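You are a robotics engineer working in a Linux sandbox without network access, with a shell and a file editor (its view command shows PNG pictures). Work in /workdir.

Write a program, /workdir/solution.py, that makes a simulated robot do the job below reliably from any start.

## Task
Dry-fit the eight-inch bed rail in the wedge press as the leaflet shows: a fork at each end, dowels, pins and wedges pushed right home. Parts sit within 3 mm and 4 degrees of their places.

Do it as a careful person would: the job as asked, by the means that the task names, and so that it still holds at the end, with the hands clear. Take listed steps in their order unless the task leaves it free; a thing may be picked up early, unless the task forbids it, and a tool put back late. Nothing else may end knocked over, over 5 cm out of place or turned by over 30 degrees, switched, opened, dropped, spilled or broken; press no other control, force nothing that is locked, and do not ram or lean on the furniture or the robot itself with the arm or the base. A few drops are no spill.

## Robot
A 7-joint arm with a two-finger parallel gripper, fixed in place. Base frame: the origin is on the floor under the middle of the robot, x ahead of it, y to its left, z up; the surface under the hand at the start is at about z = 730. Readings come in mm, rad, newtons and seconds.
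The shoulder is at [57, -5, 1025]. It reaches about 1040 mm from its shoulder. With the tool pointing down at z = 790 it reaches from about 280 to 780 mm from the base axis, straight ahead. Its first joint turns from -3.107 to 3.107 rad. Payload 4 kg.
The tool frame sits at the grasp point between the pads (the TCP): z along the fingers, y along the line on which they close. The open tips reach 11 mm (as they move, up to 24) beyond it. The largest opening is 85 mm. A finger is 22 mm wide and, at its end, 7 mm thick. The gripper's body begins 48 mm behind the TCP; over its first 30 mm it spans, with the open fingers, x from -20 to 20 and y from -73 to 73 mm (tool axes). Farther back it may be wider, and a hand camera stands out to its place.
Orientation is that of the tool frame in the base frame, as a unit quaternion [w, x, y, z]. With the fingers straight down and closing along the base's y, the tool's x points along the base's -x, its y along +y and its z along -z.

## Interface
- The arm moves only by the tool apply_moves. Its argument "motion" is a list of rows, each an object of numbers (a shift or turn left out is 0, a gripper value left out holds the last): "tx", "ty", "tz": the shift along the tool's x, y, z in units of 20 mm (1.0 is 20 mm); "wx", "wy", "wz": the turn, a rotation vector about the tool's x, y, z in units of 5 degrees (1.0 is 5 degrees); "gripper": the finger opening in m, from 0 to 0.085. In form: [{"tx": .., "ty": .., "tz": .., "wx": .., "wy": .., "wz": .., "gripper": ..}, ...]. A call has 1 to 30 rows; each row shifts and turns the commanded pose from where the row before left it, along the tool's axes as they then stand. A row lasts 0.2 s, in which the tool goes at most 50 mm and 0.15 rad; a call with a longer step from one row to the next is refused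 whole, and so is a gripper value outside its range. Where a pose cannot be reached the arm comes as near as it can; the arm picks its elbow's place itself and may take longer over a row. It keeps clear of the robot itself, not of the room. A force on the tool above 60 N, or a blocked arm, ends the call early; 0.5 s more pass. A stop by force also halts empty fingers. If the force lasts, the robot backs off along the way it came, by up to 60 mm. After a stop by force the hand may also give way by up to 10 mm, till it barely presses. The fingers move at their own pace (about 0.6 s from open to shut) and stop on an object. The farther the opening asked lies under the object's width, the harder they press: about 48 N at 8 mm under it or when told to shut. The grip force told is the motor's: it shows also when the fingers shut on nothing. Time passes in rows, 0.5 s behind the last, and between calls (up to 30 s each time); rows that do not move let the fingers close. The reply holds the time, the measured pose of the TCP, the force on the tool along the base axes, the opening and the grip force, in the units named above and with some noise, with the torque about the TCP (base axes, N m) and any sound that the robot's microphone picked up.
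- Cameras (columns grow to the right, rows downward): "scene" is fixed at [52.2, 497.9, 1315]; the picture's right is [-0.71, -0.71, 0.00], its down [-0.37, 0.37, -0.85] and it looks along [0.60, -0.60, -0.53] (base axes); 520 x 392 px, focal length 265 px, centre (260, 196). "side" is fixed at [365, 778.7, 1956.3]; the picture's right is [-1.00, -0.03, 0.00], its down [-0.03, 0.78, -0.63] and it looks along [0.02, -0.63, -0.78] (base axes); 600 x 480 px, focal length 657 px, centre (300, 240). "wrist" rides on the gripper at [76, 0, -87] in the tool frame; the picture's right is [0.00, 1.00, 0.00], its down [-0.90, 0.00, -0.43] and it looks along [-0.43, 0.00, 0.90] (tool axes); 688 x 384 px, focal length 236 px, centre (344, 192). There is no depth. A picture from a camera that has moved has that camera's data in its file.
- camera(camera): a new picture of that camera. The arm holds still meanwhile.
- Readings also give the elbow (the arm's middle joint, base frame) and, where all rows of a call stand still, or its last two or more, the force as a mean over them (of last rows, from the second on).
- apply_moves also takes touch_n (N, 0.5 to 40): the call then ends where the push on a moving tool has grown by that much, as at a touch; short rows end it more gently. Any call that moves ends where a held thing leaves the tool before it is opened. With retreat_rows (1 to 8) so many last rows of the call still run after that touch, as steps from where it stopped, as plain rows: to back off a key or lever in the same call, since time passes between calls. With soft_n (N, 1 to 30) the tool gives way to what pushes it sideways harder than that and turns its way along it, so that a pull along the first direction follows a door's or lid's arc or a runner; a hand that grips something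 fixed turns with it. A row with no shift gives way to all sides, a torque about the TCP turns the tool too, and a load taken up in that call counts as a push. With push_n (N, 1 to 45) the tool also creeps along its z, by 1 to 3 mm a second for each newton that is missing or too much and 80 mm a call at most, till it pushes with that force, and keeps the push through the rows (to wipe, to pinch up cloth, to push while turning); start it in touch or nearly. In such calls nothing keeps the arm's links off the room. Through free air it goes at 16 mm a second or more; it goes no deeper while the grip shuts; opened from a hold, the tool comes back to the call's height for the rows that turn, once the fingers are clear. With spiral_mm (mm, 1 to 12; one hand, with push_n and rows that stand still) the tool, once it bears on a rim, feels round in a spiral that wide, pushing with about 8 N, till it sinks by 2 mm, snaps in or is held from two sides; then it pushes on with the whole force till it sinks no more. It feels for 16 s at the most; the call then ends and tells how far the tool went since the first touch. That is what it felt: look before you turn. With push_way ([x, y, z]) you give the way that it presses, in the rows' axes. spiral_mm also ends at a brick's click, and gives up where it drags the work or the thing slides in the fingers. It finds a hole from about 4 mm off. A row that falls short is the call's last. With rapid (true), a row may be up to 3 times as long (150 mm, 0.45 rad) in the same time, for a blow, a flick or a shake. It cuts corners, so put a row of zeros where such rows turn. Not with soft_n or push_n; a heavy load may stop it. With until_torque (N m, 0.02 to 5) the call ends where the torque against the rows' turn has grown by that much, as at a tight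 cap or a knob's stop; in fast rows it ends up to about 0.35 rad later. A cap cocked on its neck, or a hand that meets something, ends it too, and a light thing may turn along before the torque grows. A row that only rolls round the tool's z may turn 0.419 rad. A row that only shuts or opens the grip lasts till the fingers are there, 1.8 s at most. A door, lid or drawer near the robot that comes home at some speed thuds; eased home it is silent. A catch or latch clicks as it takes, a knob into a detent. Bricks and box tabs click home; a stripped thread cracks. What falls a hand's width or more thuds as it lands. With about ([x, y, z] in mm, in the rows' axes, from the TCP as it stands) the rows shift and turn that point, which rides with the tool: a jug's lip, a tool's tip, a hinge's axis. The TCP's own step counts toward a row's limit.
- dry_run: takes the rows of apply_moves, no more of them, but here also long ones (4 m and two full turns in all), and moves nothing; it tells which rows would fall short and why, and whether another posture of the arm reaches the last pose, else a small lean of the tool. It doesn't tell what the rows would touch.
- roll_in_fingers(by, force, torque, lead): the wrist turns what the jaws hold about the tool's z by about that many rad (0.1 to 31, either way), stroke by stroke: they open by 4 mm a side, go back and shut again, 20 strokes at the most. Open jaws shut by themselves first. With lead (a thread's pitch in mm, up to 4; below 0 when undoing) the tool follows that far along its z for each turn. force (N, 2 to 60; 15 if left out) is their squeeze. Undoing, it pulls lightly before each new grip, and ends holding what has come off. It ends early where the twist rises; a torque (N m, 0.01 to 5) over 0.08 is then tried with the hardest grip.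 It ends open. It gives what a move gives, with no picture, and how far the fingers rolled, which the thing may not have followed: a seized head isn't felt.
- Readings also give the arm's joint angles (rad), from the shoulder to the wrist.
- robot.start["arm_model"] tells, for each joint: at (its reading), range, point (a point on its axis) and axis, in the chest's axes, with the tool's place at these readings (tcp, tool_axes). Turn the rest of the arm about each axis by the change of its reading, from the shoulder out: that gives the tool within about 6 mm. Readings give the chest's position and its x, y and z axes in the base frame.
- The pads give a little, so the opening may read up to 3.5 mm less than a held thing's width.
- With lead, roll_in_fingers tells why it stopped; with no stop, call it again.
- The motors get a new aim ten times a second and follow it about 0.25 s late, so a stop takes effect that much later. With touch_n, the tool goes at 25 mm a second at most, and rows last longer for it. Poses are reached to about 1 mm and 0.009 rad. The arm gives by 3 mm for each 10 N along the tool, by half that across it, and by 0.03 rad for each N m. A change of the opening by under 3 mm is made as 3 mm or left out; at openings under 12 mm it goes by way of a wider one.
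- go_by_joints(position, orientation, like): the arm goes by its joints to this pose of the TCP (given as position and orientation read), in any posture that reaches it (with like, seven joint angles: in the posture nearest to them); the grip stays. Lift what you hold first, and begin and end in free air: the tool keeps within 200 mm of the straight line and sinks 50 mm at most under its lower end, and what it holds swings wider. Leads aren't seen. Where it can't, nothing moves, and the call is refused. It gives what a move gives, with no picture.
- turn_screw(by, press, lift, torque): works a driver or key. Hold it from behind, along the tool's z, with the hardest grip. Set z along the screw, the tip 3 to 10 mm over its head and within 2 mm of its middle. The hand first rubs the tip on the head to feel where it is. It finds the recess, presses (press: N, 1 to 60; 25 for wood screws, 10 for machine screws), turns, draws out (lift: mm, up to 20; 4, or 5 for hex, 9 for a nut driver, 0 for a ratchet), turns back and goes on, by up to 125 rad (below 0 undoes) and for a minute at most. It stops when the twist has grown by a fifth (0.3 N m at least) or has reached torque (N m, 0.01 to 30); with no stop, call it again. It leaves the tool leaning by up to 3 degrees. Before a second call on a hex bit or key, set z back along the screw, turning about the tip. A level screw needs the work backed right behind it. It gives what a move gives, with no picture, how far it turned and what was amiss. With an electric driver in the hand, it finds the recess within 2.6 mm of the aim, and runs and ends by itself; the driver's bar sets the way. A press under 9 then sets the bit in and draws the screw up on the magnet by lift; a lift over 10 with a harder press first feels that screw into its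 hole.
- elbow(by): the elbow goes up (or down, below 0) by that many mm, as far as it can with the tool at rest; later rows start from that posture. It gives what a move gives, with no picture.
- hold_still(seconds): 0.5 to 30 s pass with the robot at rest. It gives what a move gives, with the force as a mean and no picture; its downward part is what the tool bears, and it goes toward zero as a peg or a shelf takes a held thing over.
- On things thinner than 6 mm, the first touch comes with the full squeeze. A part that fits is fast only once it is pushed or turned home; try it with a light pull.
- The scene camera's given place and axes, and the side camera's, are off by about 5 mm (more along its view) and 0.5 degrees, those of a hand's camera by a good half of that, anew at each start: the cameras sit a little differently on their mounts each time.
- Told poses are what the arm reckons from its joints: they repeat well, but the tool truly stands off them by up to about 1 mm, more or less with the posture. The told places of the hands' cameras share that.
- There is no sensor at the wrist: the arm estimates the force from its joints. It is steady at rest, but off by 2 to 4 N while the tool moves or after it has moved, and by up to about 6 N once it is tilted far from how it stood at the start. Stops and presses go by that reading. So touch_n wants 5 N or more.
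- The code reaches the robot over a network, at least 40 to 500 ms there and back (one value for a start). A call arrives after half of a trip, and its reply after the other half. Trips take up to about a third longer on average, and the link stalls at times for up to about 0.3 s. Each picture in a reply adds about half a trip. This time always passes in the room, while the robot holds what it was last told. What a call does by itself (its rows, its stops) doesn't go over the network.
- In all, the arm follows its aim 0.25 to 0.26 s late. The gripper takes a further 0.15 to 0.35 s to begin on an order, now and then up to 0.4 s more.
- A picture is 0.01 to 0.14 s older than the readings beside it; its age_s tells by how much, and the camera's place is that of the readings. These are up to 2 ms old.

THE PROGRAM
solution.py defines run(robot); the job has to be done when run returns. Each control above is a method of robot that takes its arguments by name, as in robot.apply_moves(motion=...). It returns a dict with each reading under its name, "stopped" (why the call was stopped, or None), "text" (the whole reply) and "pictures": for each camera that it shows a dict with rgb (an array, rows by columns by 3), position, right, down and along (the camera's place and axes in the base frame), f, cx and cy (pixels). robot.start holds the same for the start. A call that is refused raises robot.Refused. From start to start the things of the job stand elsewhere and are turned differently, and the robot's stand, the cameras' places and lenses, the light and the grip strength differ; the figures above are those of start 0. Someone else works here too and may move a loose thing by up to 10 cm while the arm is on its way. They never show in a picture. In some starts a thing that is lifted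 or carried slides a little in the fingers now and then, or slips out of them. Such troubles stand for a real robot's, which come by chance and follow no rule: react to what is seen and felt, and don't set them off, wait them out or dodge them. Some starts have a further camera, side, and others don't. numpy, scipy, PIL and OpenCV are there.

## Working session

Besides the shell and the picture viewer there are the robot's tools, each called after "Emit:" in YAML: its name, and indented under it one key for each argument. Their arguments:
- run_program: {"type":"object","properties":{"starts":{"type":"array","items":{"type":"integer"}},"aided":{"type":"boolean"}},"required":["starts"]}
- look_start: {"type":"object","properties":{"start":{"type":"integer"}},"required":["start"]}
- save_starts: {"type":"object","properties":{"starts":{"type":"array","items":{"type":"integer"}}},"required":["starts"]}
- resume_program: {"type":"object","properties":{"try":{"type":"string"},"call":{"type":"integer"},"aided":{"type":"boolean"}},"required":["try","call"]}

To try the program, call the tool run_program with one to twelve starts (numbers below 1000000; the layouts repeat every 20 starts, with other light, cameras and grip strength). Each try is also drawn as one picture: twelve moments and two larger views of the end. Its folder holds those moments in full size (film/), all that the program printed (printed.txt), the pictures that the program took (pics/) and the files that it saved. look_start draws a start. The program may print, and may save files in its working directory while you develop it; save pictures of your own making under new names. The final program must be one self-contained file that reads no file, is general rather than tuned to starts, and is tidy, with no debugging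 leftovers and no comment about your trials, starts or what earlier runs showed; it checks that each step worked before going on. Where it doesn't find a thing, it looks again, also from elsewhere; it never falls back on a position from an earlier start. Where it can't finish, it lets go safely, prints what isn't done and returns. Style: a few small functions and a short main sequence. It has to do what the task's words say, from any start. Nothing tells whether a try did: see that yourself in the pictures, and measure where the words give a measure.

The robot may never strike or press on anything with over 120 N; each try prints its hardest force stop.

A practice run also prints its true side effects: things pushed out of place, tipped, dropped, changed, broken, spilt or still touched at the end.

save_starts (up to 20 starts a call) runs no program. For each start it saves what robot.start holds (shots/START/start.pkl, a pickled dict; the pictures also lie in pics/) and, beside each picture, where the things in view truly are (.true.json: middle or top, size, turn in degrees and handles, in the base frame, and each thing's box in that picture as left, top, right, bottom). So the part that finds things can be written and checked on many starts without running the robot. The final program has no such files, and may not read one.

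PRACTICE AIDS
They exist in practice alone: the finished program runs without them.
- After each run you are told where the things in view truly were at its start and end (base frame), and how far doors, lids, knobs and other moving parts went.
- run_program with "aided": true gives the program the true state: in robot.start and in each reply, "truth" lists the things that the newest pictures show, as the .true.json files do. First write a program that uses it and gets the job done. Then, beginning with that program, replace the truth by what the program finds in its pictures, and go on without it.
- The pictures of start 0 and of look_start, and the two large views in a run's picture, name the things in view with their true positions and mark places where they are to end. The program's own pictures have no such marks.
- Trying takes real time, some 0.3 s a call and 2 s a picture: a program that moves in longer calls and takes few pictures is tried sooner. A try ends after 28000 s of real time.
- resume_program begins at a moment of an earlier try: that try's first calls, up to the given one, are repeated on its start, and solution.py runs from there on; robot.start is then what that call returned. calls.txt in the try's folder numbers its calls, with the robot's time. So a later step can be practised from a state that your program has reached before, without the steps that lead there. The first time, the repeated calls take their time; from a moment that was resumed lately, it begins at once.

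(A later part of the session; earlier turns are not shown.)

```bash
cd /workdir && cat src/f_*.py src/g_*.py
```

```text
# ---------------------------------------------------------------- the work cell

class Seat:
    """Where a part belongs on its base.

    lead: the shifts from there that lead to it, the last one at its mouth.  short: how far from home
    the fingers let go of it.  enough: how far from home it may be let go of, to be pushed home."""

    def __init__(self, kind, base, place, lead, turns=HALF_TURN, short=0, enough=4):
        self.kind, self.base, self.place, self.lead, self.turns = kind, base, place, np.array(lead, float), turns
        self.way, self.short, self.enough = -np.round(unit(self.lead[-1])), short, enough
        self.part = None

    def pose(self, away=(0, 0, 0)):
        return self.base.pose @ frame(away) @ self.place

    @property
    def direction(self):
        return self.base.pose[:3, :3] @ self.way

    def path(self):
        return [self.pose(away) for away in self.lead] + [self.pose(-self.short * self.way)]

    def offset(self, pose):
        """How a part at this pose stands off the seat, along and about the base's axes."""
        place = frame(self.place[:3, 3])
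        return unframe(inv(self.base.pose @ place) @ pose @ inv(self.place) @ place)

    def left(self, pose):
        """How far a part at this pose has still to go in."""
        return -self.offset(pose)[:3] @ self.way


def make_seats(press, wide):
    """The seats in the order of the leaflet."""
    fork_z = BASE_TOP + WIDE + NARROW - FORK_SLOT
    batten_z = fork_z + FORK_HEIGHT
    return (
        [Seat("wide board", press, shift(z=BASE_TOP), [(0, 66, 62), (0, 0, 62), (0, 0, 44)], enough=20)]
        + [Seat("dowel", wide, shift(x, 0, WIDE - 22), [(-np.sign(x) * 12, 0, 62), (0, 0, 28)], short=6, enough=10)
           for x in DOWEL_HOLES]
        + [Seat("narrow board", wide, shift(z=WIDE), [(0, 66, 42), (0, 0, 42), (0, 0, 28)], enough=12)]
        + [Seat("fork", press, shift(a * FORK_X, 0, fork_z), [(-a * 30, 0, 115), (0, 0, 96)], enough=20) for a in BOTH]
        + [Seat("batten", press, shift(z=batten_z), [(0, 0, 85), (0, 0, 66)], enough=12)]
        + [Seat("pin", press, frame((a * POST_X, POST_FRONT, PIN_Z), (0, 0, 90)),
                [(0, 100, 0), (0, 79, 0)], ROLLS, enough=20) for a in BOTH]
        + [Seat("wedge", press, frame((a * POST_OUTER, 0, batten_z + BATTEN_HEIGHT), (0, 0, 90 - a * 90)),
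                [(a * 78, 0, 16), (a * 72, 0, 2)], [np.eye(4)], short=20, enough=28) for a in BOTH])


class Cell:
    """The robot with what it knows of the bench."""

    def __init__(self, robot):
        self.arm, self.parts = Arm(robot), make_parts()
        self.press, self.leaflet = Thing("press", PRESS, PINE), Thing("leaflet", LEAFLET)
        self.block, self.cradle = Thing("dowel block", DOWEL_BLOCK, BEECH), Thing("pin cradle", PIN_CRADLE, BEECH)
        self.bench, self.walls, self.rack = Thing("bench", BENCH), Thing("walls", WALL_AND_SHELVES), Thing("rack", RACK)
        self.room = [self.bench, self.walls, self.rack, Thing("robot", ROBOT_COLUMN, pose=np.eye(4))]
        self.sight = Sight([self.press, self.leaflet, self.block, self.cradle] + self.parts,
                           inv(self.arm.tool) @ camera_pose(robot.start["pictures"]["wrist"]))
        self.seats = make_seats(self.press, self.parts[0])
        self.held, self.first_views = None, []

    @property
    def slipped(self):
        return self.held is not None and self.arm.opening < self.held.hold.width - 4.5

    def loose(self, kind=None):
        return [part for part in self.parts
                if kind in (None, part.name) and all(seat.part is not part for seat in self.seats)]

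    def obstacles(self, *but):
        return [t for t in self.room + self.sight.things if t.pose is not None and t.grip is None and t not in but]

    def space(self):
        return Space(self.obstacles(), self.arm.opening, self.held)

    def tool_at(self, seat, away=(0, 0, 0)):
        """The tool pose that has the held part this far from its seat."""
        return seat.pose(away) @ inv(self.held.grip)

    def shifted_to(self, seat, away):
        """The aim that brings the held part there by a mere shift, as the arm scatters anew with each turn."""
        aim = self.arm.aim.copy()
        aim[:3, 3] = seat.pose(away)[:3, 3] - self.arm.tool[:3, :3] @ self.held.grip[:3, 3]
        return aim

    def go_round(self, goal, floor):
        """Go round the obstacles, in stages that are short enough to keep the elbow up."""
        way = [self.arm.aim] + self.space().route(self.arm.aim, goal, floor)
        poses = [pose for a, b in zip(way, way[1:]) if not np.allclose(a, b) for pose in between(a, b, 30, 6.5)]
        for first in range(0, len(poses), 8):
            self.arm.lift_elbow()
            self.arm.glide(*poses[first:first + 8])

    def travel(self, goal, floor=BENCH_Z + 170):
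        """Go to the goal. An upper arm that has rolled over is first rolled back, high over the bench."""
        if abs(self.arm.reading["joint angles"][2]) > 1.8 and not (self.held and self.held.long):
            self.go_round(lookout(bearing(self.arm.aim[:3, 3])), floor)
            self.arm.take_posture(self.arm.aim)
        self.go_round(goal, floor)

    def look(self):
        """Take a picture, and learn from the press in it where the tool stands."""
        picture = self.arm.robot.camera(camera="wrist")["pictures"]["wrist"]
        told = camera_pose(picture) @ inv(self.sight.told_mount)
        view = View(picture, told, self.arm.opening)
        if self.first_views:
            known = self.press.pose
            self.sight.refine(self.press, [view], np.repeat([0.4, 0.03], 3), (3, 2, 1.5))
            self.arm.register(known @ inv(self.press.pose))
            self.press.pose = known
            view.tool = view.hand.pose = self.arm.offset @ told
        return view

    def views_from(self, poses):
        """Views from those of the poses that there is room for."""
        for pose in poses:
            if self.space().gap(pose) > 15:
                with contextlib.suppress(Trouble):
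                    self.travel(pose)
                yield self.look()

    def views_of(self, place, height, yaws=None):
        """Views of a place from this height over it or more, from those sides that the arm gets to."""
        for yaw in bearing(place) + np.array([135, 45, -45, -135]) if yaws is None else yaws:
            poses = (raised(tool_pose(place, yaw) @ shift(0.4 * (z - place[2]) - 60), z)
                     for z in np.arange(min(place[2] + height, BENCH_Z + 400), BENCH_Z + 440, 30))
            yield from itertools.islice(self.views_from(poses), 1)

    def places(self):
        """Places from over which the whole bench is seen."""
        return apply(self.press.pose, [(-350, 70, 0), (-90, 90, 0), (170, 90, 0), (300, -90, 0), (40, -150, 0)])

# ---------------------------------------------------------------- finding things

# Tool places, yaws and tilts in the press's frame.
VIEWPOINTS = (((-250, 150, 400), 150, 15), ((-380, 60, 350), 180, 10), ((-130, 0, 370), 180, 20),
              ((130, 0, 370), 180, 0), ((250, 110, 400), -150, 15), ((0, 60, 370), -90, 0),
              ((-200, 110, 400), -60, 15), ((-130, 0, 370), 0, 0), ((130, 0, 370), 0, 0),
              ((330, 40, 380), 0, 20), ((60, 130, 400), 20, 15))


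def calibrate(cell, views):
    """Fit the press and the camera's mount to the views. Tells whether they bear the press out."""
    sight, press = cell.sight, cell.press
    if press.pose[:2, 1] @ (press.centre - SHOULDER)[:2] > 0:
        press.pose = press.pose @ spin(z=180)
    press.pose[2, 3], sight.mount, sight.clarity = BENCH_Z, sight.told_mount, 1.0
    sight.refine(press, views, (10, 10, 0.03, 0.2, 0.2, 5), (10, 8, 6, 5, 4, 3, 2.5, 1.5, 1.5), (3, 0.4))
    sight.clarity = sight.merit(press, views)
    print("  PRESS", sight.clarity, unframe(press.pose), len(views)) #D
    cell.bench.pose = cell.walls.pose = cell.rack.pose = press.pose
    return sight.clarity > 0.5


def find_press(cell):
    """Look for the press from where the hand starts, then from elsewhere. Gives views from all round it."""
    arm, sight, press, start = cell.arm, cell.sight, cell.press, bearing(cell.arm.aim[:3, 3])
    arm.move(shift(z=max(0, BENCH_Z + 440 - arm.aim[2, 3])) @ arm.aim)
    arm.take_posture(lookout(start, -120))
    views = []
    for angle in (start, start / 2 - 20, start / 2 + 20, 50):
        cell.bench.pose = cell.walls.pose = cell.rack.pose = press.pose = None
        views += cell.views_from(lookout(angle, twist) for twist in (-120, 0, 120))
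        sight.balance(views)
        if sight.search(press, views, shift(300, -100, BENCH_Z), (500, 700)) and calibrate(cell, views):
            stands = [polar(press.pose @ tool_pose(place, yaw, tilt)) for place, yaw, tilt in VIEWPOINTS]
            around = list(cell.views_from(from_polar(a, np.clip(r, 330, 560), *rest) for a, r, *rest in stands))
            if around and calibrate(cell, around):
                sight.balance(around)
                return around
    raise Stuck("the press is not found")


def survey(cell):
    """Find the press and the things round it, with further views for what isn't seen at once."""
    sight, views = cell.sight, find_press(cell)
    ground, places = cell.press.pose, list(cell.places())
    cell.first_views = views
    fits = [sight.ranked(cell.leaflet, views, [(1, ground @ shift(x, -80))])[0] for x in range(-520, -300, 10)]
    cell.leaflet.pose = max(fits, key=lambda fit: fit[0])[1]
    for thing in [cell.block, cell.cradle] + [part for part in cell.parts if part.name != "dowel"]:
        while sight.search(thing, views, ground @ shift(-50), (600, 300)) < 0.42:
            thing.pose = None
            if not places:
                raise Stuck(f"the {thing.name} is not found")
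            views += cell.views_of(places.pop(), 340)
        print("  found", thing.name, round(sight.merit(thing, views), 2), unframe(inv(ground) @ thing.pose)) #D
        cell.block.hides_others = cell.cradle.hides_others = False
    for dowel, place in zip(cell.loose("dowel"), DOWEL_SEATS):
        dowel.pose = cell.block.pose @ frame(place)


def lose(part):
    part.lost = True
    raise Trouble(f"the {part.name} is not where it was")


def confirm(cell, part, view, ends=True):
    """Refit a part where it was seen last. The ends of a long one may be out of view."""
    before = part.pose
    cell.sight.refine(part, [view], (10 if ends else 0.1, 10, 0.3, 0.03, 0.03, 10))
    merit = min(cell.sight.merit(part, [view], axis) for axis in (None, 0 if ends and part.long else None))
    print("   sees", cell.arm.robot.n, part.name, round(merit, 2), unframe(inv(before) @ part.pose)) #D
    if merit < 0.38:
        part.pose = before
        lose(part)


def landing(cell, part):
    """The pose that the part has when it has dropped straight down."""
    falling, obstacles = copy.copy(part), cell.obstacles(part)
    while falling.gap(*obstacles) > -1.5 and falling.centre[2] > BENCH_Z:
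        falling.pose = shift(z=-1.5) @ falling.pose
    return shift(z=2) @ falling.pose


def evidence(cell, part, views, former):
    """How much better these views show the part than the first views do, or than chance near a former place."""
    stayed = any(norm(part.centre - apply(pose, part.shape.middle)) < part.shape.radius / 2
                 and abs(pose[:3, 2] @ part.pose[:3, 2]) > 0.7 for pose in former)
    others, may_fit_holes = cell.obstacles(part, cell.leaflet), stayed or part.axis.any()
    solid = [other for other in others if not may_fit_holes or other.name in (part.name, "bench")]
    buried = not stayed and min(other.distance(apply(part.pose, [part.shape.core])) for other in others) < 2.5
    if buried or part.gap(*others) > 6 or part.gap(*solid) < -2.8:
        return 0
    return cell.sight.merit(part, views) - min(cell.sight.merit(part, cell.first_views), 0.3 if stayed else 1)


def candidates(cell, part, views, place, hints):
    """Lists of poses of a part near this place: as hinted or flat on the bench, then on or against other things."""
    sight, span = cell.sight, (170 + part.shape.radius,) * 2
    guesses = [guess for rest in part.lies + [part.rest]
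               for guess in sight.guesses(part, views, frame(place), span, rest, cell.first_views)]
    yield sight.ranked(part, views, [(1, pose) for pose in hints] + guesses, tries=14)
    for low, high in () if part.long else ((4.5, 110), (BASE_TOP + WIDE + 5, 270)):
        places = place + np.mgrid[-170:171:4, -170:171:4, low:high:4].reshape(3, -1).T
        yield sight.ranked(part, views, sight.tumbled(part, views, places), (5, 5, 5, 10, 10, 10), 30)


def by_place(part, fits):
    """The poses of the likely fits, in groups that have the part at about the same place, the best first."""
    groups = {}
    for _, part.pose in sorted((fit for fit in fits if fit[0] > 0.18), key=lambda fit: -fit[0]):
        place = next((place for place in groups if norm(place - part.centre) < part.shape.radius / 2), part.centre)
        groups.setdefault(tuple(place), []).append(part.pose)
    return list(groups.items())


def sightings(cell, part, places, former):
    """Evidence and pose of what may be the part near these places, each time checked from close by."""
    for height, place in itertools.product((330, 190), places):
        part.pose = None
        far = list(cell.views_of(place, height))
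        views = list(far)
        for fits in candidates(cell, part, views, place, former) if far else ():
            fits = [(evidence(cell, part, views, former), part.pose) for _, part.pose in fits]
            print("   flat", [(round(float(m), 2), apply(inv(cell.press.pose) @ p, part.shape.middle).round()) for m, p in sorted(fits, key=lambda fit: -fit[0])[:3]]) #D
            for centre, poses in by_place(part, fits)[:2]:
                part.pose, rivals = poses[0], []
                close = list(cell.views_of(np.array(centre), 70 + 1.2 * part.shape.radius))
                views += close
                for part.pose in poses[:5]:
                    cell.sight.fit_freely(part, close + far)
                    rivals.append((evidence(cell, part, close + far, former), part.pose))
                    print("  find", cell.arm.robot.n, part.name, round(cell.sight.merit(part, close + far), 2), round(rivals[-1][0], 2), apply(inv(cell.press.pose), part.centre), part.pose[2, :3]) #D
                yield max(rivals, key=lambda fit: fit[0])


def find(cell, part):
    """Look for a part that has been moved or has fallen: round where it was seen last, then all over the bench."""
    last, former = np.r_[part.centre[:2], BENCH_Z], [pose for pose in (part.pose, part.origin) if pose is not None]
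    cell.travel(raised(cell.arm.aim, BENCH_Z + 360, True))
    cell.arm.set_fingers(85)
    best = 0.2, None
    for places in [last], sorted(cell.places(), key=lambda place: norm(place - last)):
        for sighting in sightings(cell, part, places, former) if best[0] < 0.3 else ():
            best = max(best, sighting, key=lambda fit: fit[0])
            if best[0] > 0.42:
                break
    part.pose, part.lost = best[1], False
    if part.pose is None:
        raise Stuck(f"the {part.name} is not found")


def inspect(cell, seat):
    """See how a part stands off its seat."""
    part, before = seat.part, seat.part.pose
    for view in cell.views_of(part.centre, 130, heading(cell.press.pose[:3, 0]) + np.array([-90, 0, 180])):
        cell.sight.refine(part, [view], (2 if part.long else 5, 0.05, 1, 0.1, 0.3, 0.1))
        merit = cell.sight.merit(part, [view])
        print("  seated", cell.arm.robot.n, part.name, round(merit, 2), seat.offset(part.pose)) #D
        if merit > 0.45:
            return seat.offset(part.pose)
        part.pose = before
    lose(part)
```

```bash
cd /workdir && cat src/h_*.py
```

```text
# ---------------------------------------------------------------- handling parts

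PECKS = ((0, 0), (-1, 0), (1, 0), (0, 1.1), (0, -1.1), (-2, 0), (2, 0), (-3.5, 0), (3.5, 0))


def spot(cell, part, pose):
    """A seat for setting the part down at this pose."""
    mouth = 42 if part.long else 8 if pose is not part.origin else 20
    return Seat(part.name, cell.press, inv(cell.press.pose) @ pose, [(0, 0, mouth + 32), (0, 0, mouth)], HALF_TURN[:1])


def open_poses(part, rest, press, obstacles):
    """Poses of the part on the open bench, from where it is easily gripped, the nearest first."""
    space, parked, middle = Space(obstacles, 85), copy.copy(part), apply(rest, part.shape.middle) * (1, 1, 0)
    places = apply(press.pose, np.mgrid[-470:340:50, -170:180:40, 0:1].reshape(3, -1).T)
    for place, yaw in itertools.product(sorted(places, key=lambda place: norm(place - part.centre)), range(0, 360, 45)):
        parked.pose = frame(place, (0, 0, heading(press.pose[:3, 0]) + yaw)) @ frame(-middle) @ rest
        over = (tool_pose(parked.centre + (0, 0, 45), heading(parked.pose[:3, 1]) + side) for side in CROSSWISE)
        if parked.gap(*[t for t in obstacles if t.name != "bench"]) > 28 and min(map(space.gap, over)) > 15:
            yield parked.pose


def parkings(cell, part, rest, obstacles):
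    """Plans and places for setting the part down in the open in this way."""
    choices = [hold for hold in part.spare if (rest @ hold.tool)[2, 2] < -0.42]
    picks = [plan for plan in grasps(part, choices, obstacles)
             if Space([part], plan.hold.opening).gap(plan.pose @ plan.hold.tool) > 1]
    for pose in open_poses(part, rest, cell.press, obstacles) if picks else ():
        if plan := best_plan(picks, spot(cell, part, pose), obstacles):
            yield plan, spot(cell, part, pose)


def park_upright(cell, part):
    """A plan and a spot for setting the part down upright in the open, or None."""
    choices = itertools.islice(parkings(cell, part, part.lies[0], cell.obstacles(part)), 12)
    return min(choices, key=lambda choice: choice[0].cost, default=None)


def park_lying(cell, part, seat, rests, obstacles):
    """A plan and a spot for laying a part down in the first of these ways, to be turned on by the others, or None."""
    parked = copy.copy(part)
    for plan, parking in itertools.islice(parkings(cell, part, rests[0], obstacles), 60) if rests else ():
        parked.pose = parking.pose()
        if (plan_fitting(parked, seat, obstacles) or any(parkings(cell, parked, part.lies[0], obstacles))
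                or park_lying(cell, parked, seat, rests[1:], obstacles)):
            return plan, parking
    return None


def park(cell, part, seat):
    """A plan and a spot that bring a part nearer to a good grip: upright, tipped over, or just into the open."""
    tipped, obstacles = part.lies[1:2], cell.obstacles(part)
    as_it_lies = max(part.lies, key=lambda rest: part.pose[2, :3] @ rest[2, :3])
    return (park_upright(cell, part) or park_lying(cell, part, seat, tipped, obstacles)
            or park_lying(cell, part, seat, [as_it_lies] + tipped, obstacles))


def choose(cell, seat):
    """The next plan and its goal: the seat, else a spot for a part that is hard to grip or that is in its way."""
    parts = cell.loose(seat.kind)
    plans = filter(None, (plan_fitting(part, seat, cell.obstacles(part)) for part in parts))
    plan = next(plans, None) if len(parts) > 2 else min(plans, key=lambda plan: plan.cost, default=None)
    if plan:
        return plan, seat
    beside = sorted((part for part in cell.loose() if 25 > part.gap(*parts) and part not in parts),
                    key=lambda part: part.gap(*parts))
    for choice in itertools.chain((park(cell, part, seat) for part in parts),
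                                  (park_upright(cell, part) for part in beside)):
        if choice:
            return choice
    raise Stuck(f"the {seat.kind} can't be gripped")


def approach(cell, part, hold):
    """Bring the open fingers near a part, and see on the way just where it lies."""
    cell.arm.set_fingers(hold.opening)
    near = part.pose @ hold.tool @ shift(z=-45)
    if part.long:
        sides = heading(part.pose[:3, 0]) + np.array(CROSSWISE)
        views = cell.views_of(part.centre, 180, sorted(sides, key=lambda yaw: abs(wrap(yaw - bearing(part.centre)))))
    else:
        ways = (cell.space().climb(near, max(near[2, 3] + 50, BENCH_Z + 170), margin) for margin in MARGINS)
        cell.travel(next(filter(None, ways), [near])[-1])
        views = [cell.look()]
    for view in itertools.islice(views, 1):
        confirm(cell, part, view)
    cell.travel(part.pose @ hold.tool @ shift(z=-45), 0)
    confirm(cell, part, cell.look(), not part.long)


def take(cell, plan):
    """Pick up a part."""
    arm, (_, part, part.pose, hold) = cell.arm, plan
    print("  hold", part.name, round(plan.cost, 1), tool_angles(part.pose @ hold.tool), hold.opening) #D
    part.tried += (part.pose @ hold.tool,)
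    approach(cell, part, hold)
    arm.move(part.pose @ hold.tool @ shift(z=-25), part.pose @ hold.tool, touch_n=10)
    if norm((arm.tool - part.pose @ hold.tool)[:3, 3]) < 3.5:
        arm.set_fingers(0)
    print("  shut", arm.opening, arm.reading["gripper_force"], arm.force) #D
    if not -4.5 < arm.opening - hold.width < 2:
        arm.set_fingers(hold.opening)
        arm.glide(arm.aim @ shift(z=-45))
        lose(part)
    view = cell.look()
    off = unframe(inv(view.tool) @ part.pose @ hold.tool)
    part.grip = frame(off[:3] * (1, 0, 1), off[3:] * (0, 1, 0)) @ inv(hold.tool)
    part.hold, part.origin, cell.held = hold, part.pose, part
    cell.sight.refine(part, [view], (hold.play ** 0.5, 0.4, 1, 0.01, 0.7 * hold.play, 0.1), (4, 2.5, 1.5, 1.5))
    arm.glide(shift(z=20) @ arm.aim, step=10)
    arm.glide(shift(z=25) @ arm.aim)
    if check_grip(cell)[1] > 12:
        raise Trouble(f"the {part.name} has slid too far in the fingers")


def check_grip(cell):
    """See how the part sits in the fingers. Gives the view, and how far the part has moved in them."""
    part, before = cell.held, cell.held.grip
    if cell.slipped:
        raise Trouble(f"the {part.name} has slipped out")
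    view = cell.look()
    cell.sight.refit_held(part, view)
    moved = norm(apply(part.grip, part.shape.corners) - apply(before, part.shape.corners), axis=1).max()
    print("   grip", cell.arm.robot.n, part.name, round(moved, 1), unframe(inv(before @ part.pivot(view.tool)) @ part.grip @ part.pivot(view.tool)), cell.arm.opening) #D
    if moved > 2.5: print("  SLID", cell.arm.robot.n, part.name, round(moved, 1)) #D
    return view, moved


def bring(cell, seat):
    """Carry the held part to the mouth of its seat."""
    cell.travel(cell.tool_at(seat, seat.lead[0]))
    for away in seat.lead[1:]:
        check_grip(cell)
        if not cell.arm.move(cell.tool_at(seat, away), touch_n=8):
            raise Trouble(f"the {seat.kind} met something on its way")
        cell.arm.settle()


def feel_in(cell, seat, aside):
    """Feel the held part into its seat from a little aside, as far as it goes with ease. Gives the way left."""
    arm, part, mouth = cell.arm, cell.held, seat.lead[-1]
    view, moved = check_grip(cell)
    if seat.base is not cell.press:
        cell.sight.refine(seat.base, [view], (0.5, 0.4, 0.1, 0.05, 0.02, 0.05), (2.5, 1.5, 1.5))
    if moved > 1:
        arm.glide(cell.tool_at(seat, mouth + aside))
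    print("  mouth", seat.offset(arm.tool @ part.grip) - np.r_[mouth, 0, 0, 0]) #D
    start, rest = cell.shifted_to(seat, mouth + aside), arm.force
    goal = cell.shifted_to(seat, (mouth * (seat.way == 0) + aside) / 2 - seat.short * seat.way)
    if arm.move(start, frame(12 * seat.direction) @ start, step=1.5, touch_n=8):
        caught = seat.base is cell.press and (rest - arm.force) @ seat.direction > 3.5
        if not part.long or (not caught and check_grip(cell)[1] < 3.5):
            arm.move(frame(2.5 * seat.direction) @ goal, touch_n=9)
    way_left = (goal - arm.tool)[:3, 3]
    left, entered = way_left @ seat.direction, -mouth @ seat.way - seat.short - (14 if part.long else 10)
    print("  in", seat.kind, aside, seat.offset(arm.tool @ part.grip), arm.force, str(arm.reading["stopped"])[:20]) #D
    if 4 < left < entered and norm(np.cross(way_left, seat.direction)) < 3:
        left = arm.shove(goal, seat.direction, 4, 24)
        arm.move(frame(-left * seat.direction) @ goal)
    return left + seat.short


def enter(cell, seat):
    """Bring the held part into its seat, far enough to let go of it."""
    bring(cell, seat)
    for aside in np.array(PECKS) @ np.eye(3)[seat.way == 0][::1 if cell.held.long else -1]:
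        if feel_in(cell, seat, aside) < seat.enough and not cell.slipped:
            return
        cell.arm.glide(cell.tool_at(seat, seat.lead[-1] + aside))
    raise Trouble(f"the {seat.kind} doesn't go in")


def let_go(cell):
    """Open the fingers and draw them clear of the part."""
    arm, part, cell.held = cell.arm, cell.held, None
    part.pose, part.grip = arm.tool @ part.grip, None
    arm.set_fingers(part.hold.width + 8)
    arm.glide(next(tool for tool in (arm.aim @ shift(z=-back) for back in itertools.count(25, 5))
                   if part.gap(Thing("hand", gripper_shape(0), pose=tool)) > 4))


def set_down(cell, place):
    """Set the held part down. It has to be found anew, as it may settle in another way."""
    enter(cell, place)
    cell.held.lost = True
    let_go(cell)


def empty_hand(cell):
    """After a trouble: take note of a part that has slipped out, or put the held one back."""
    part = cell.held
    if cell.slipped:
        part.pose, part.grip, part.lost, cell.held = cell.arm.tool @ part.grip, None, True, None
        part.pose = landing(cell, part)
    elif part is not None:
        set_down(cell, spot(cell, part, part.origin))


def plan_poke(cell, seat):
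    """The best tool pose at which the shut fingers touch the back of the part when it is home."""
    back, way, tips = apply(seat.pose(), seat.part.back), seat.direction, finger_reach(0)
    along = way if seat.way[2] == 0 else cell.press.pose[:3, 0]
    space, pokes = Space(cell.obstacles(seat.part), 0), []
    for side, tilt in itertools.product(BOTH, range(-25, 26, 5)):
        yaw, slope = heading(side * along), np.tan(np.radians(side * tilt))
        if seat.way[2]:
            poke = tool_pose(back, yaw, tilt) @ shift(z=-tips - 3 * abs(slope))
        else:
            poke = tool_pose(back + 15 * (way * min(0, slope) - (0, 0, 1)), yaw, tilt) @ shift(-11.3 * side, 0, -tips)
        cost = space.cost([poke, frame(-(seat.enough + 6) * way) @ poke])
        pokes.append((cost + abs(tilt) + abs(tool_angles(poke) - tool_angles(cell.arm.aim))[0] / 60, poke))
    return min(pokes, key=lambda choice: choice[0])[1]


def press_home(cell, seat):
    """Push the part in with the shut fingers. Tells whether they felt it stop at home."""
    arm, part, way = cell.arm, seat.part, seat.direction
    poke, left = plan_poke(cell, seat), seat.left(part.pose)
    arm.set_fingers(0)
    cell.travel(frame(-(left + 7) * way) @ poke, 0)
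    for _ in range(4):
        arm.move(frame(-(min(left, 6) + 1 if seat.kind == "wedge" else left + 1) * way) @ poke, step=5)
        left = arm.shove(poke, way, 2.5, 50 if seat.way[2] else 24)
        arm.move(frame(-(max(left, 0) + 8) * way) @ poke)
        arm.settle()
        if left < 2.5:
            break
    arm.glide(shift(z=30) @ arm.aim)
    part.pose = frame(-max(left, 0) * way) @ seat.pose()
    return -4 < left < 2.5


# ---------------------------------------------------------------- the job

def fill(cell, seat):
    """Put a part into the seat. One that can't be gripped for it is first set down in a better way."""
    for _ in range(5):
        for part in cell.parts:
            if part.lost:
                find(cell, part)
        plan, goal = choose(cell, seat)
        if goal is not seat: print("  PARK", plan.part.name, goal.place[:3, 3], goal.place[2, :3]) #D
        take(cell, plan)
        if goal is seat:
            enter(cell, seat)
            seat.part = plan.part
            return let_go(cell)
        set_down(cell, goal)
    raise Stuck(f"the {seat.kind} can't be gripped for its place")


def is_home(cell, seat):
    """Push the part home where that is needed, and check it. A fork that stands aside is to be placed again."""
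    pushed = seat.kind in ("dowel", "pin", "wedge")
    felt = (pushed or seat.left(seat.part.pose) > 2.5) and press_home(cell, seat)
    if felt and pushed:
        return True
    if abs(inspect(cell, seat)[0]) > 2.3 and seat.kind == "fork":
        seat.part = None
        return False
    return felt or (not pushed and seat.left(seat.part.pose) < 2.5)


def complete(cell, seat):
    """Fit a part into the seat, and try again after a trouble."""
    for _ in range(7):
        try:
            empty_hand(cell)
            if seat.part is None or seat.part.lost:
                seat.part = None
                fill(cell, seat)
            if is_home(cell, seat):
                seat.part.pose = seat.part.pose if seat.kind == "wide board" else seat.pose()
                return
        except Trouble as trouble:
            print("  TROUBLE", cell.arm.robot.n, trouble, cell.arm.opening) #D
            print(f"Trying again: {trouble}.")
    raise Stuck(f"the {seat.kind} doesn't go home")


def withdraw(cell):
    """Set down what is still held, and take the hand up and clear."""
    arm = cell.arm
    arm.aim = arm.tool
    try:
        empty_hand(cell)
    except Trouble:
        if cell.held is not None:
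            arm.move(shift(z=BENCH_Z - arm.aim[2, 3]) @ arm.aim, touch_n=8)
            let_go(cell)
    cell.travel(raised(arm.aim, BENCH_Z + 400, True))


def run(robot):
    cell = Cell(robot)
    left = list(cell.seats)
    try:
        survey(cell)
        while left:
            complete(cell, left[0])
            left.pop(0)
    except (Stuck, Trouble, robot.Refused) as reason:
        print(f"Stopped: {reason}. Not fitted: {', '.join(seat.kind for seat in left)}.")
    try:
        withdraw(cell)
    except (Trouble, robot.Refused) as reason:
        print(f"The hand is not clear: {reason}.")
```

```bash
cd /workdir && cat ed.py ls.sh; cat offl.py; cat o43.py; cat o45.py; cat mc.py; cat t4.py; cat dev.py; cat t1.py
```

```text
def sub(f,a,b):
    f='/workdir/'+f; s=open(f).read(); assert s.count(a)==1,(f,a,s.count(a)); open(f,'w').write(s.replace(a,b))
# one summary a run: ls.sh NNN
for d in runs/$1_*; do echo "#### $d"; grep -E "^==|DROP|GAVE|PARK|TROUBLE|find truth|Stopped|SLID|Error" $d/log.txt | sed 's/  */ /g; s/array//g; s/; the commanded pose is now the measured one//; s/the arm was stopped on its way: stopped in//' | awk '/^==/{k=$2; next}{print "["k"]" $0}' | cut -c1-170; done
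# offline cell from the pictures of an unaided run
import glob,json,pickle,types,cv2,numpy as np
src=''.join(open(f).read() for f in sorted(glob.glob('/workdir/src/*.py')))
exec(compile(src,'src','exec'),globals())
np.set_printoptions(precision=2,suppress=True,linewidth=200)
TOLD=pickle.load(open('/workdir/runs/037_start202/state_0.pkl','rb'))['told']
def pic(run,n):
    p=json.load(open(f'/workdir/runs/{run}/pics/{n:03d}_wrist.json')); p['rgb']=cv2.imread(f'/workdir/runs/{run}/pics/{n:03d}_wrist.png')[...,::-1].copy(); return p
def numbers(run): return sorted(int(f.split('/')[-1].split('_')[0]) for f in glob.glob(f'/workdir/runs/{run}/pics/*_wrist.png'))
def make(run,first=None):
    ns=numbers(run)[4:15] if first is None else first
    tool=camera_pose(pic(run,0))@inv(TOLD)
    rob=types.SimpleNamespace(n=0,start=dict(position=tool[:3,3],orientation=np.roll(Rotation.from_matrix(tool[:3,:3]).as_quat(),1),opening=85,pictures={'wrist':pic(run,0)}))
    c=Cell(rob); c.run=run
    views=[View(pic(run,n),camera_pose(pic(run,n))@inv(TOLD),85) for n in ns]
    c.sight.balance(views); c.sight.search(c.press,views,shift(300,-100,BENCH_Z),(500,700)); calibrate(c,views); calibrate(c,views); c.sight.balance(views)
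    global find_press
    old=find_press; find_press=lambda cell: views
    survey(c); find_press=old
    return c
def view(c,n,opening=85):
    c.arm.robot.camera=lambda camera: {'pictures':{'wrist':pic(c.run,n)}}; c.arm.reading=dict(c.arm.reading,opening=opening)
    return c.look()
def seat_all(c,k):
    for s in c.seats[:k]:
        s.part=c.loose(s.kind)[0]; s.part.pose=s.pose()
import glob,pickle,sys,os,types,cv2,numpy as np
src=''.join(open(f).read() for f in sorted(glob.glob('/workdir/src/*.py')))
src='\n'.join(l for l in src.split('\n') if not l.endswith('#D'))
exec(compile(src,'src','exec'),globals())
_p=print
exec(compile(open('dev.py').read().split('_look=Cell.look')[0].replace("def print(","def print2(")+'''
def first_views(run):
    L=[pickle.load(open(f,'rb')) for f in sorted(glob.glob(run+'/look_00[0123]*.pkl'))]
    return [View(p,t,85) for p,t,d in L if d['things'][2]['pose'] is None][-11:]
''','dev','exec'),globals())
def cell_at(run,n):
    p,t,d=pickle.load(open(f'runs/{run}/look_{n:04d}.pkl','rb'))
    r=types.SimpleNamespace(n=n,start=dict(d['reading'],pictures={'wrist':p})); c=Cell(r); restore(c,d); c.first_views=first_views('runs/'+run); return c
def views(run,a,b):
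    out=[]
    for f in sorted(glob.glob(f'runs/{run}/look_*.pkl')):
        n=int(f[-8:-4])
        if a<=n<=b:
            p,t,d=pickle.load(open(f,'rb')); v=View(p,t,d['reading']['opening']); v.n=n; v.rgb=p['rgb']; v.truth=d.get('truth'); out.append(v)
    return out
def crops(c,V,place,half=60,scale=3,cols=4,out='v/t.png'):
    ims=[]
    for v in V:
        px=v.pixels(apply(inv(v.tool@c.sight.mount),place[None]))[0].astype(int)
        im=cv2.copyMakeBorder(v.rgb[...,::-1],400,400,400,400,0); px=np.clip(px+400,half,np.array(im.shape[1::-1])-half)
        im=cv2.resize(im[px[1]-half:px[1]+half,px[0]-half:px[0]+half],None,fx=scale,fy=scale,interpolation=cv2.INTER_CUBIC); cv2.putText(im,str(v.n),(5,20),0,0.7,(0,255,255),2); ims.append(im)
    while len(ims)%cols: ims.append(ims[0]*0)
    cv2.imwrite(out,np.vstack([np.hstack(ims[i:i+cols]) for i in range(0,len(ims),cols)]))
exec(open('o43.py').read())
import re
TN={'wide cherry board':'wide board','narrow cherry board':'narrow board','shouldered batten':'batten','walnut fork':'fork','steel pin':'pin','red wedge':'wedge','fluted dowel':'dowel'}
cases=[]
for f in sorted(glob.glob('runs/*/log.txt')):
    run=f.split('/')[1]
    if int(run[:3])<int(sys.argv[2]): continue
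    for m in re.finditer(r'DROP (\d+) (\w+) ',open(f).read()): cases.append((run,int(m[1]),m[2]))
for run,n,kind in cases[int(sys.argv[1])::2]:
    try:
        V=views(run,n,n+130); c=cell_at(run,V[0].n)
    except Exception as e: print(run,n,'skip',repr(e)[:50]); continue
    if not c.first_views: continue
    part=[p for p in c.parts if p.name==kind and p.pose is None]
    if not part: print(run,n,'no part'); continue
    part=part[0]; far=V[:4]; T=[]
    for v in V[:12]:
        t=v.truth or []; t=t['things'] if isinstance(t,dict) else t
        T+=[np.array(x['centre']) for x in t if TN.get(x['name'])==kind and all(norm(np.array(x['centre'])-p.centre)>12 for p in c.parts if p.pose is not None)]
    if not T or T[0][2]<700: continue
    place=np.mean([apply(v.tool,(0.4*330-60*0-132+60-0.4*0,0,0))[:3] for v in far],0); place[2]=BENCH_Z
    if norm((T[0]-place)[:2])>200: place[:2]=T[0][:2]+(60,-50)
    out=[]
    for earlier in ((),c.first_views):
        part.pose=None; t0=time.process_time()
        G=[g for rest in part.lies+[part.rest] for g in c.sight.guesses(part,far,frame(place),(170+part.shape.radius,)*2,rest,earlier)]
        F=c.sight.ranked(part,far,G,tries=14); R=[]
        for m,part.pose in F: R.append((evidence(c,part,far,[part.origin]),norm(part.centre-T[0])))
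        good=max([e for e,d in R if d<12],default=-1); bad=max([e for e,d in R if d>=12],default=0)
        out.append(f'{good:5.2f}/{bad:4.2f}{"*" if good<max(bad,0.18) else " "} {time.process_time()-t0:.0f}s')
    print(run,n,kind,apply(inv(c.press.pose),T[0]).round(),*out,flush=True)
import sys,time,glob,re
from offl import *
from multiprocessing import Pool
def cell_from(path):
    d=pickle.load(open(path,'rb'))
    rob=types.SimpleNamespace(n=0,start=dict(d['reading'],pictures={'wrist':dict(position=(0,0,0),right=(1,0,0),down=(0,1,0),along=(0,0,1))}))
    c=Cell(rob)
    for t,x in zip(c.sight.things,d['things']): t.__dict__.update({k:v for k,v in x.items() if k in('pose','hides_others')})
    for s,(i,_) in zip(c.seats,d['seats']): s.part=None if i is None else c.parts[i]
    c.bench.pose=c.walls.pose=c.rack.pose=c.press.pose
    return c
K={'dowel':(1,6),'fork':(8,9),'batten':(10,10),'pin':(11,12),'wedge':(13,14)}
def job(a):
    kind,li,seed=a; rng=np.random.default_rng(seed); k=rng.integers(K[kind][0],K[kind][1]+1)
    paths={int(re.search(r'start(\d+)',p)[1])%20:p for p in sorted(glob.glob(f'runs/03[157]*/state_{k}.pkl'))}
    lay=rng.choice(list(paths)); c=cell_from(paths[lay]); seat=c.seats[k]
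    parts=c.loose(kind); part=parts[rng.integers(len(parts))]
    for p in parts:
        if p is not part: c.parts.remove(p)
    at=apply(inv(c.press.pose),part.centre); rest=part.lies[li]; mid=apply(rest,part.shape.middle)*(1,1,0)
    to=apply(inv(c.press.pose),apply(seat.pose(),part.shape.middle))
    while True:
        xy=at[:2]+(to-at)[:2]*rng.uniform(0,1)**3+rng.normal(size=2)*55
        part.pose=c.press.pose@frame((*xy,0),(0,0,rng.uniform(0,360)))@frame(-mid)@rest
        if part.gap(*[t for t in c.obstacles(part) if t.name!='bench'])>0.5 and xy[1]<225 and xy[0]<420: break
    start=unframe(inv(c.press.pose)@part.pose@inv(rest)@frame(mid)); t=time.time(); n=0
    try:
        for n in range(5):
            plan,goal=choose(c,seat)
            if goal is seat: break
            plan.part.pose=goal.pose()
        else: n=-2
    except Stuck: n=-1-n*10
    return lay,n,start[[0,1,5]].round(),round(time.time()-t)
if __name__=='__main__':
    kind=sys.argv[1]; N=int(sys.argv[2])
    for li in map(int,sys.argv[3:]):
        with Pool(int(__import__('os').cpu_count())) as p: R=p.map(job,[(kind,li,s) for s in range(N)],1)
        print(kind,li,dict(collections.Counter(r[1] for r in R)),'max t',max(r[3] for r in R))
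        print('   ',' '.join(f'{r[0]}:{r[2].astype(int).tolist()}' for r in R if r[1]<0),flush=True)
# drop harness: the fingers open once on the way, for the seats in DROPS
DROPS=[2,5,8,10,11]
_bring=bring; DONE=set()
def bring(c,seat):
    i=c.seats.index(seat) if seat in c.seats else -1
    if i in DROPS and i not in DONE:
        DONE.add(i); arm=c.arm; part=c.held; rng=np.random.default_rng(int(abs(c.press.pose[0,3])*1000)+i)
        way=[arm.aim]+c.space().route(arm.aim,c.tool_at(seat,seat.lead[0]),BENCH_Z+170)
        ps=[p for a,b in zip(way,way[1:]) for p in between(a,b,30,6.5)]; k=int(rng.random()*len(ps))
        if k: arm.follow(ps[:k])
        arm.set_fingers(part.hold.width+14); arm.reading=arm.robot.hold_still(seconds=1); arm.set_fingers(0)
        print('  DROP',arm.robot.n,part.name,apply(inv(c.press.pose)@arm.tool@part.grip,part.shape.middle)); raise Trouble('dropped')
    _bring(c,seat)
def run(robot):
    _run(Tap(robot))
    for l in open('log.txt'):
        if l.startswith(('Stopped','The hand')): builtins.print(l)
_c2=complete
def complete(c,s):
    if c.seats.index(s)>max(DROPS): raise Stuck('harness end')
    try: _c2(c,s)
    except Stuck as e:
        print('GAVE UP',c.arm.robot.n,e); mark(c,f'stuck{c.seats.index(s)}'); empty_hand(c)
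        for p in c.loose(s.kind)[:1]:
            p.lost=False; s.part=p
_loose=Cell.loose
def loose(c,kind=None):
    L=_loose(c,kind); return [p for p in L if p.tried and kind] or L
Cell.loose=loose

VERB=False
import builtins
def print(*a,**k):
    k.pop('flush',None)
    with open('log.txt','a') as f: builtins.print(*a,file=f,**k)
import re,pickle,json,time,os,copy,traceback
np.set_printoptions(precision=2,suppress=True,linewidth=200)
class Tap:
    def __init__(s,robot,n=0): s.r=robot; s.n=n; s.start=robot.start; s.Refused=robot.Refused; s.log=[]
    def __getattr__(s,k):
        f=getattr(s.r,k)
        def g(**a):
            r=f(**a); s.n+=1; s.last=r
            if k=='apply_moves':
                t=[l for l in r['text'].split('\n') if l and not re.match(r'(time_s|position|orientation|wrist_|opening|gripper_force|joint angles|elbow|chest)',l)]
                t=' | '.join(t)
                if t and (VERB or re.search('short|reach|limit|thud|click|sound|block|left the',t)): print('  TEXT',s.n,t[:400],np.array(r['joint angles']))
            return r
        return g
def state(c):
    return dict(mount=c.sight.mount,told=c.sight.told_mount,cast=c.sight.cast,sharp=c.sight.clarity,aim=c.arm.aim,offset=c.arm.offset,reading={k:v for k,v in c.arm.reading.items() if k!='pictures'},
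        things=[{k:(list(v) if k=='hold' and v else v) for k,v in t.__dict__.items() if k in('pose','grip','hides_others','hold','lost','origin','tried')} for t in c.sight.things],
        seats=[(None if s.part is None else c.parts.index(s.part),None) for s in c.seats],n=c.arm.robot.n)
def restore(c,d):
    c.sight.mount,c.sight.told_mount,c.sight.cast,c.sight.clarity,c.arm.aim,c.arm.offset,c.arm.reading=[d[k] for k in('mount','told','cast','sharp','aim','offset','reading')]
    for t,x in zip(c.sight.things,d['things']): t.__dict__.update(x)
    for s,(i,turn) in zip(c.seats,d['seats']): 
        s.part=None if i is None else c.parts[i]
    c.first_views=c.first_views or [None]; c.sight.clarity=c.sight.clarity or 1.0
    c.held=next((t for t in c.parts if t.grip is not None),None)
    c.bench.pose=c.walls.pose=c.rack.pose=c.press.pose
    for t in c.parts:
        if isinstance(t.hold,list): t.hold=Hold(*(t.hold+[0.25])[:5])
def mark(c,name):
    pickle.dump(state(c),open(f'state_{name}.pkl','wb')); print(f'== {name} call {c.arm.robot.n} t={c.arm.reading.get("time_s")} cpu={time.process_time():.0f}',flush=True)
_look=Cell.look
def look(c):
    v=_look(c); n=c.arm.robot.n
    pickle.dump((c.arm.robot.last['pictures']['wrist'],v.tool,dict(state(c),truth=c.arm.robot.last.get('truth'))),open(f'look_{n:04d}.pkl','wb')); return v
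Cell.look=look
def begin(robot,path=None):
    if path is None: return Cell(Tap(robot))
    d=pickle.load(open(path,'rb')); d=d[2] if isinstance(d,tuple) else d; t=Tap(robot,d['n']); t.start=dict(d['reading'],pictures={'wrist':dict(position=(0,0,0),right=(1,0,0),down=(0,1,0),along=(0,0,1))}); c=Cell(t); restore(c,d); c.first_views=first_views(os.path.dirname(path)); return c
TN={'wide cherry board':'wide board','narrow cherry board':'narrow board','shouldered batten':'batten','walnut fork':'fork','steel pin':'pin','red wedge':'wedge','fluted dowel':'dowel'}
_look2=Cell.look
def look(c):
    v=_look2(c); tr=c.arm.robot.last.get('truth')
    if tr and c.first_views and c.parts[-1].pose is not None:
        tr=tr['things'] if isinstance(tr,dict) else tr
        for t in tr:
            k=TN.get(t['name'])
            if not k: continue
            cand=[(np.array(t['centre'])-apply(p.pose_at(v.tool),p.shape.middle),p) for p in c.parts if p.name==k and p.pose is not None]
            if not cand: continue
            d,p=min(cand,key=lambda x:norm(x[0]))
            if p.grip is not None: print('   true held',c.arm.robot.n,k,v.tool[:3,:3].T@d,'tilt',t['tilt'])
            elif norm(d)>4: print('   TRUE off',c.arm.robot.n,k,d,t['yaw'],t['tilt'],t['foot_top_z'])
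    return v
Cell.look=look

def first_views(run):
    import glob
    L=[pickle.load(open(f,'rb')) for f in sorted(glob.glob(run+'/look_00[0123]*.pkl'))]
    return [View(p,t,85) for p,t,d in L if d['things'][2]['pose'] is None][-11:]
_find=find
def find(c,part):
    try: _find(c,part)
    finally:
        tr=c.arm.robot.last.get('truth') or []; tr=tr['things'] if isinstance(tr,dict) else tr
        T=[t for t in tr if TN.get(t['name'])==part.name and all(norm(np.array(t['centre'])-p.centre)>8 for p in c.parts if p is not part and p.pose is not None)]
        print('  find truth',[(apply(inv(c.press.pose),t['centre']).round(),t['tilt']) for t in T])
_complete=complete
def complete(c,s):
    i=c.seats.index(s)
    if i==0: mark(c,0)
    _complete(c,s); mark(c,i+1)
_run=run
def run(robot):
    _run(Tap(robot))
    for l in open('log.txt'):
        if l.startswith(('Stopped','The hand')): builtins.print(l)
```

```bash
cd /workdir && ls runs/043_start423 | head; grep -n "press " runs/043_start423/log.txt | cut -c1-150 | head -80
```

```text
calls.txt
film
film.png
log.txt
look_0003.pkl
look_0007.pkl
look_0011.pkl
look_0016.pkl
look_0018.pkl
look_0021.pkl
53:  press 9.1/-1 True [-2.58  0.66 -8.72 -0.47  0.13 -0.28] [0.13 0.92 1.31]
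54:  press 6.7/2 True [-1.35 -0.4  -6.56  0.02 -0.06  0.02] [-1.17  1.13 -1.65]
55:  press 5.4/4 True [-1.63  0.94 -5.14  0.02 -0.06  0.02] [-1.3  -0.42 -4.31]
56:  press 4.4/7 True [-0.55  0.52 -4.4  -0.07 -0.11  0.14] [-2.43  0.21 -6.6 ]
57:  press 3.8/11 True [-0.87 -0.12 -3.69 -0.28 -0.19  0.16] [ -2.74   0.99 -10.24]
58:  press 3.3/15 True [-1.02  0.16 -3.13 -0.36  0.02  0.18] [ -3.92   0.42 -14.07]
59:  press 2.8/18 True [-0.95  0.8  -2.63  0.02 -0.06  0.02] [ -4.61  -0.28 -17.19]
60:  press 2.2/21 True [-0.39  0.66 -2.16 -0.19 -0.14  0.05] [ -5.5   -0.64 -20.79]
82:  press 5.7/1 True [-1.39 -0.24 -5.58  0.04 -0.16 -0.15] [-0.01 -0.   -1.14]
83:  press 5.4/5 True [-1.25 -0.17 -5.31  0.48  0.28 -0.16] [-0.24  0.64 -5.53]
84:  press 5.3/8 True [-1.47 -0.17 -5.04 -0.21 -0.12 -0.07] [-0.28  1.91 -7.9 ]
85:  press 4.8/11 True [-1.34 -1.16 -4.56 -0.05 -0.09  0.38] [ -0.96   2.26 -11.23]
86:  press 4.0/15 True [-0.88 -0.17 -3.96  0.59 -0.3  -0.22] [ -2.23   2.33 -14.62]
87:  press 3.3/18 True [-0.23 -0.94 -3.41  0.29  0.45 -0.14] [ -1.74   2.97 -17.96]
88:  press 1.0/12 True [-0.11  0.54 -1.06 -0.43  0.14  0.07] [ -0.39   2.76 -12.11]
89:  press -1.9/19 True [ 0.98 -0.24  1.65  0.28 -0.33  0.19] [ -2.62   3.11 -19.07]
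90:  press -1.9/22 True [ 0.85 -0.52  1.69 -0.11 -0.08 -0.08] [ -2.93   3.25 -22.41]
112:  press 7.2/4 True [ 0.83  0.37 -7.24 -0.01 -0.12  0.  ] [ 0.23 -0.85 -3.8 ]
113:  press 6.7/6 True [ 0.77  0.3  -6.74 -0.12 -0.17 -0.14] [ 1.75 -0.71 -6.23]
114:  press 5.7/10 True [ 0.15  0.37 -5.73 -0.24  0.4  -0.25] [ 2.4   0.56 -9.54]
115:  press -0.5/5 True [ 0.45  0.03  0.46 -0.1   0.09  0.  ] [ 2.48  2.4  -4.54]
116:  press -0.5/10 True [ 0.38  0.24  0.46 -0.1   0.09 -0.15] [ 3.6   2.04 -9.86]
117:  press 5.1/4 True [ 0.21 -0.3  -5.11 -0.13  0.31 -0.05] [-0.49  0.78 -3.7 ]
118:  press 5.0/8 True [ 0.28 -0.09 -5.01 -0.17 -0.2  -0.05] [ 0.85  0.14 -7.6 ]
119:  press 4.8/11 True [ 0.07  1.11 -4.81 -0.15  0.05 -0.05] [  0.21  -0.07 -11.2 ]
120:  press 4.6/16 True [-0.43  1.18 -4.61 -0.3   0.12 -0.05] [  0.92   0.07 -15.5 ]
121:  press 4.1/20 True [-0.64  0.4  -4.11 -0.23 -0.35 -0.16] [  0.5    0.35 -19.8 ]
122:  press 3.8/23 True [ 0.07  0.26 -3.81 -0.04  0.1   0.42] [  0.57   0.42 -22.6 ]
123:  press 3.3/27 True [-0.07  0.83 -3.31 -0.15  0.05 -0.05] [  0.64   0.07 -27.1 ]
124:  press 3.3/30 True [ 0.07  0.12 -3.31 -0.25  0.01 -0.16] [  0.57   0.57 -29.7 ]
125:  press 2.8/34 True [-0.    0.61 -2.81 -0.27 -0.25 -0.05] [  1.27  -0.   -34.1 ]
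126:  press -3.0/30 True [-0.    0.05  2.99  0.36  0.02 -0.05] [  0.85   1.7  -30.4 ]
127:  press -3.1/35 True [ 0.07  0.12  3.09 -0.17 -0.2   0.31] [  0.78   1.48 -34.5 ]
149:  press 6.3/1 True [-0.2  -0.16 -6.32  0.12  0.31  0.19] [-0.71 -0.14 -0.9 ]
150:  press 5.8/5 True [ 0.72 -0.66 -5.82 -0.06 -0.14 -0.22] [ 0.21  0.21 -5.3 ]
151:  press 5.4/8 True [ 0.36 -0.73 -5.42  0.04 -0.1  -0.22] [ 0.5   0.21 -8.4 ]
152:  press 4.8/12 True [-0.7  -0.38 -4.82  0.34  0.39 -0.22] [  0.42  -0.42 -12.4 ]
153:  press 4.3/16 True [-0.2  -0.3  -4.32  0.09 -0.21  0.29] [  0.28  -0.14 -15.7 ]
154:  press -1.4/13 True [ 0.22 -0.16  1.38 -0.21 -0.08 -0.07] [ -0.42  -0.57 -13.1 ]
155:  press -1.7/18 True [ 0.08 -0.45  1.68  0.15 -0.06  0.04] [  0.21   1.34 -17.8 ]
175:  press 3.3/2 True [ 0.6   0.12 -3.34 -0.3  -0.3   0.34] [-1.12 -0.42 -2.21]
176:  press 3.3/8 True [-0.11 -0.31 -3.25  0.06  0.34 -0.17] [ 0.12 -0.48 -7.8 ]
177:  press 1.2/9 True [ 0.38 -0.1  -1.25  0.19  0.02 -0.17] [-0.15 -1.18 -8.8 ]
178:  press 0.7/13 True [ 0.37 -0.1  -0.75  0.3   0.07 -0.17] [ -0.48  -0.54 -12.8 ]
179:  press 6.3/1 True [ 0.68 -0.68 -6.27  0.06  0.16 -0.21] [-0.49  0.07 -1.  ]
180:  press 6.0/4 True [ 0.33 -0.47 -5.97  0.16  0.2  -0.21] [ 0.78 -0.21 -4.1 ]
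181:  press 5.7/8 True [-0.24 -0.47 -5.67  0.49 -0.28  0.41] [-0.14  0.57 -7.9 ]
182:  press 4.8/11 True [-0.31 -0.54 -4.77  0.1   0.05 -0.06] [ -1.41   0.28 -11.2 ]
183:  press 4.4/14 True [-0.1  -0.75 -4.37  0.25 -0.01 -0.21] [ -1.77   0.35 -14.3 ]
184:  press 3.6/17 True [ 0.4  -0.4  -3.57  0.04 -0.1  -0.06] [ -2.62  -0.78 -17.3 ]
185:  press 3.1/22 True [ 0.33 -0.75 -3.07  0.21  0.1  -0.06] [ -1.56   0.14 -22.1 ]
186:  press -2.4/19 True [ 0.12  0.31  2.43 -0.37 -0.02  0.41] [ -1.2   -2.47 -19.2 ]
187:  press -2.6/24 True [ 0.19  0.1   2.63  0.27  0.24 -0.06] [ -1.06  -1.63 -23.7 ]
207:  press 8.2/4 True [ 0.78 -0.   -8.16  0.31 -0.01 -0.2 ] [ 1.17 -1.12 -4.19]
208:  press 7.1/8 True [ 0.35 -0.57 -7.06 -0.07  0.33 -0.05] [ 1.97 -0.48 -7.59]
209:  press 4.3/3 True [ 0.54  0.34 -4.26  0.01  0.12  0.06] [ 3.07 -1.05 -3.18]
210:  press 1.0/7 True [ 0.44 -0.44 -0.96  0.01  0.12  0.16] [ 3.66 -0.2  -6.67]
211:  press 0.4/11 True [ 0.44 -0.02 -0.36  0.31 -0.01  0.06] [  4.83  -1.18 -10.76]
212:  press 5.6/3 True [-0.41  0.26 -5.58  0.09 -0.2  -0.06] [ 0.07 -0.92 -2.6 ]
213:  press 5.5/8 True [-0.41 -0.45 -5.48  0.27  0.25 -0.06] [-0.64 -0.07 -7.5 ]
214:  press 5.3/12 True [ 0.58 -0.87 -5.28  0.27  0.25 -0.16] [ -0.85  -0.57 -12.  ]
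215:  press 5.0/16 True [ 0.23 -0.8  -4.98  0.4  -0.07  0.41] [ -0.07  -0.92 -16.3 ]
216:  press 4.4/18 True [ 0.16 -0.87 -4.38  0.04 -0.1  -0.06] [  0.     0.14 -18.4 ]
217:  press 3.9/23 True [ 0.44 -0.45 -3.88  0.19 -0.16 -0.16] [ -0.14  -0.14 -22.5 ]
218:  press 3.6/25 True [-0.12 -0.02 -3.58  0.02  0.27 -0.06] [  0.     0.42 -25.1 ]
219:  press -2.7/21 True [-0.19  0.19  2.72 -0.    0.01  0.3 ] [ -0.35   0.78 -21.3 ]
220:  press -2.4/27 True [-0.05 -0.24  2.42  0.1   0.05 -0.06] [ -0.21   2.62 -26.7 ]
293:  press 4.7/5 True [ 0.36 -0.54 -4.69  0.64  0.24 -0.06] [-0.92  0.5  -4.9 ]
294:  press 4.4/7 True [ 0.22 -0.39 -4.39  0.   -0.02 -0.06] [-0.   -0.42 -7.3 ]
295:  press 3.9/12 True [-0.07 -0.68 -3.89  0.21  0.07 -0.06] [ -0.    -0.57 -11.5 ]
296:  press 3.3/15 True [ 0.43 -0.32 -3.29  0.42  0.16 -0.06] [ -0.5   -0.35 -14.7 ]
297:  press -0.3/14 True [ 0.85  0.1   0.31  0.04 -0.13 -0.06] [  0.64  -0.5  -14.3 ]
298:  press -0.3/18 True [ 0.85 -0.18  0.31 -0.25 -0.    0.41] [  1.49   0.35 -18.4 ]
329:  press 0.0/7 True [-0.04 -0.12  0.09  0.04  0.1   0.26] [-7.14  1.35 -2.4 ]
330:  press -0.5/12 True [ 0.46  0.09  0.09 -0.05 -0.73 -0.25] [-11.88   1.28  -3.2 ]
344:  press 24.0/0 True [-24.02   0.3    0.27  -0.33   0.02  -0.25] [-0.14  0.46 -0.6 ]
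345:  press 20.9/0 True [-20.91   0.34   0.09   0.37   0.19   0.03] [-0.36 -1.12  0.63]
346:  press 18.4/2 True [-18.36   0.03   0.11  -0.27  -0.16  -0.01] [-1.7  -1.03  0.03]
347:  press 15.1/2 True [-15.11  -0.01   0.22  -0.14   0.16   0.03] [-2.05  0.12  0.96]
348:  press 12.5/2 True [-12.49  -0.06   0.11   0.46  -0.21  -0.06] [-2.34  0.32  1.84]
```

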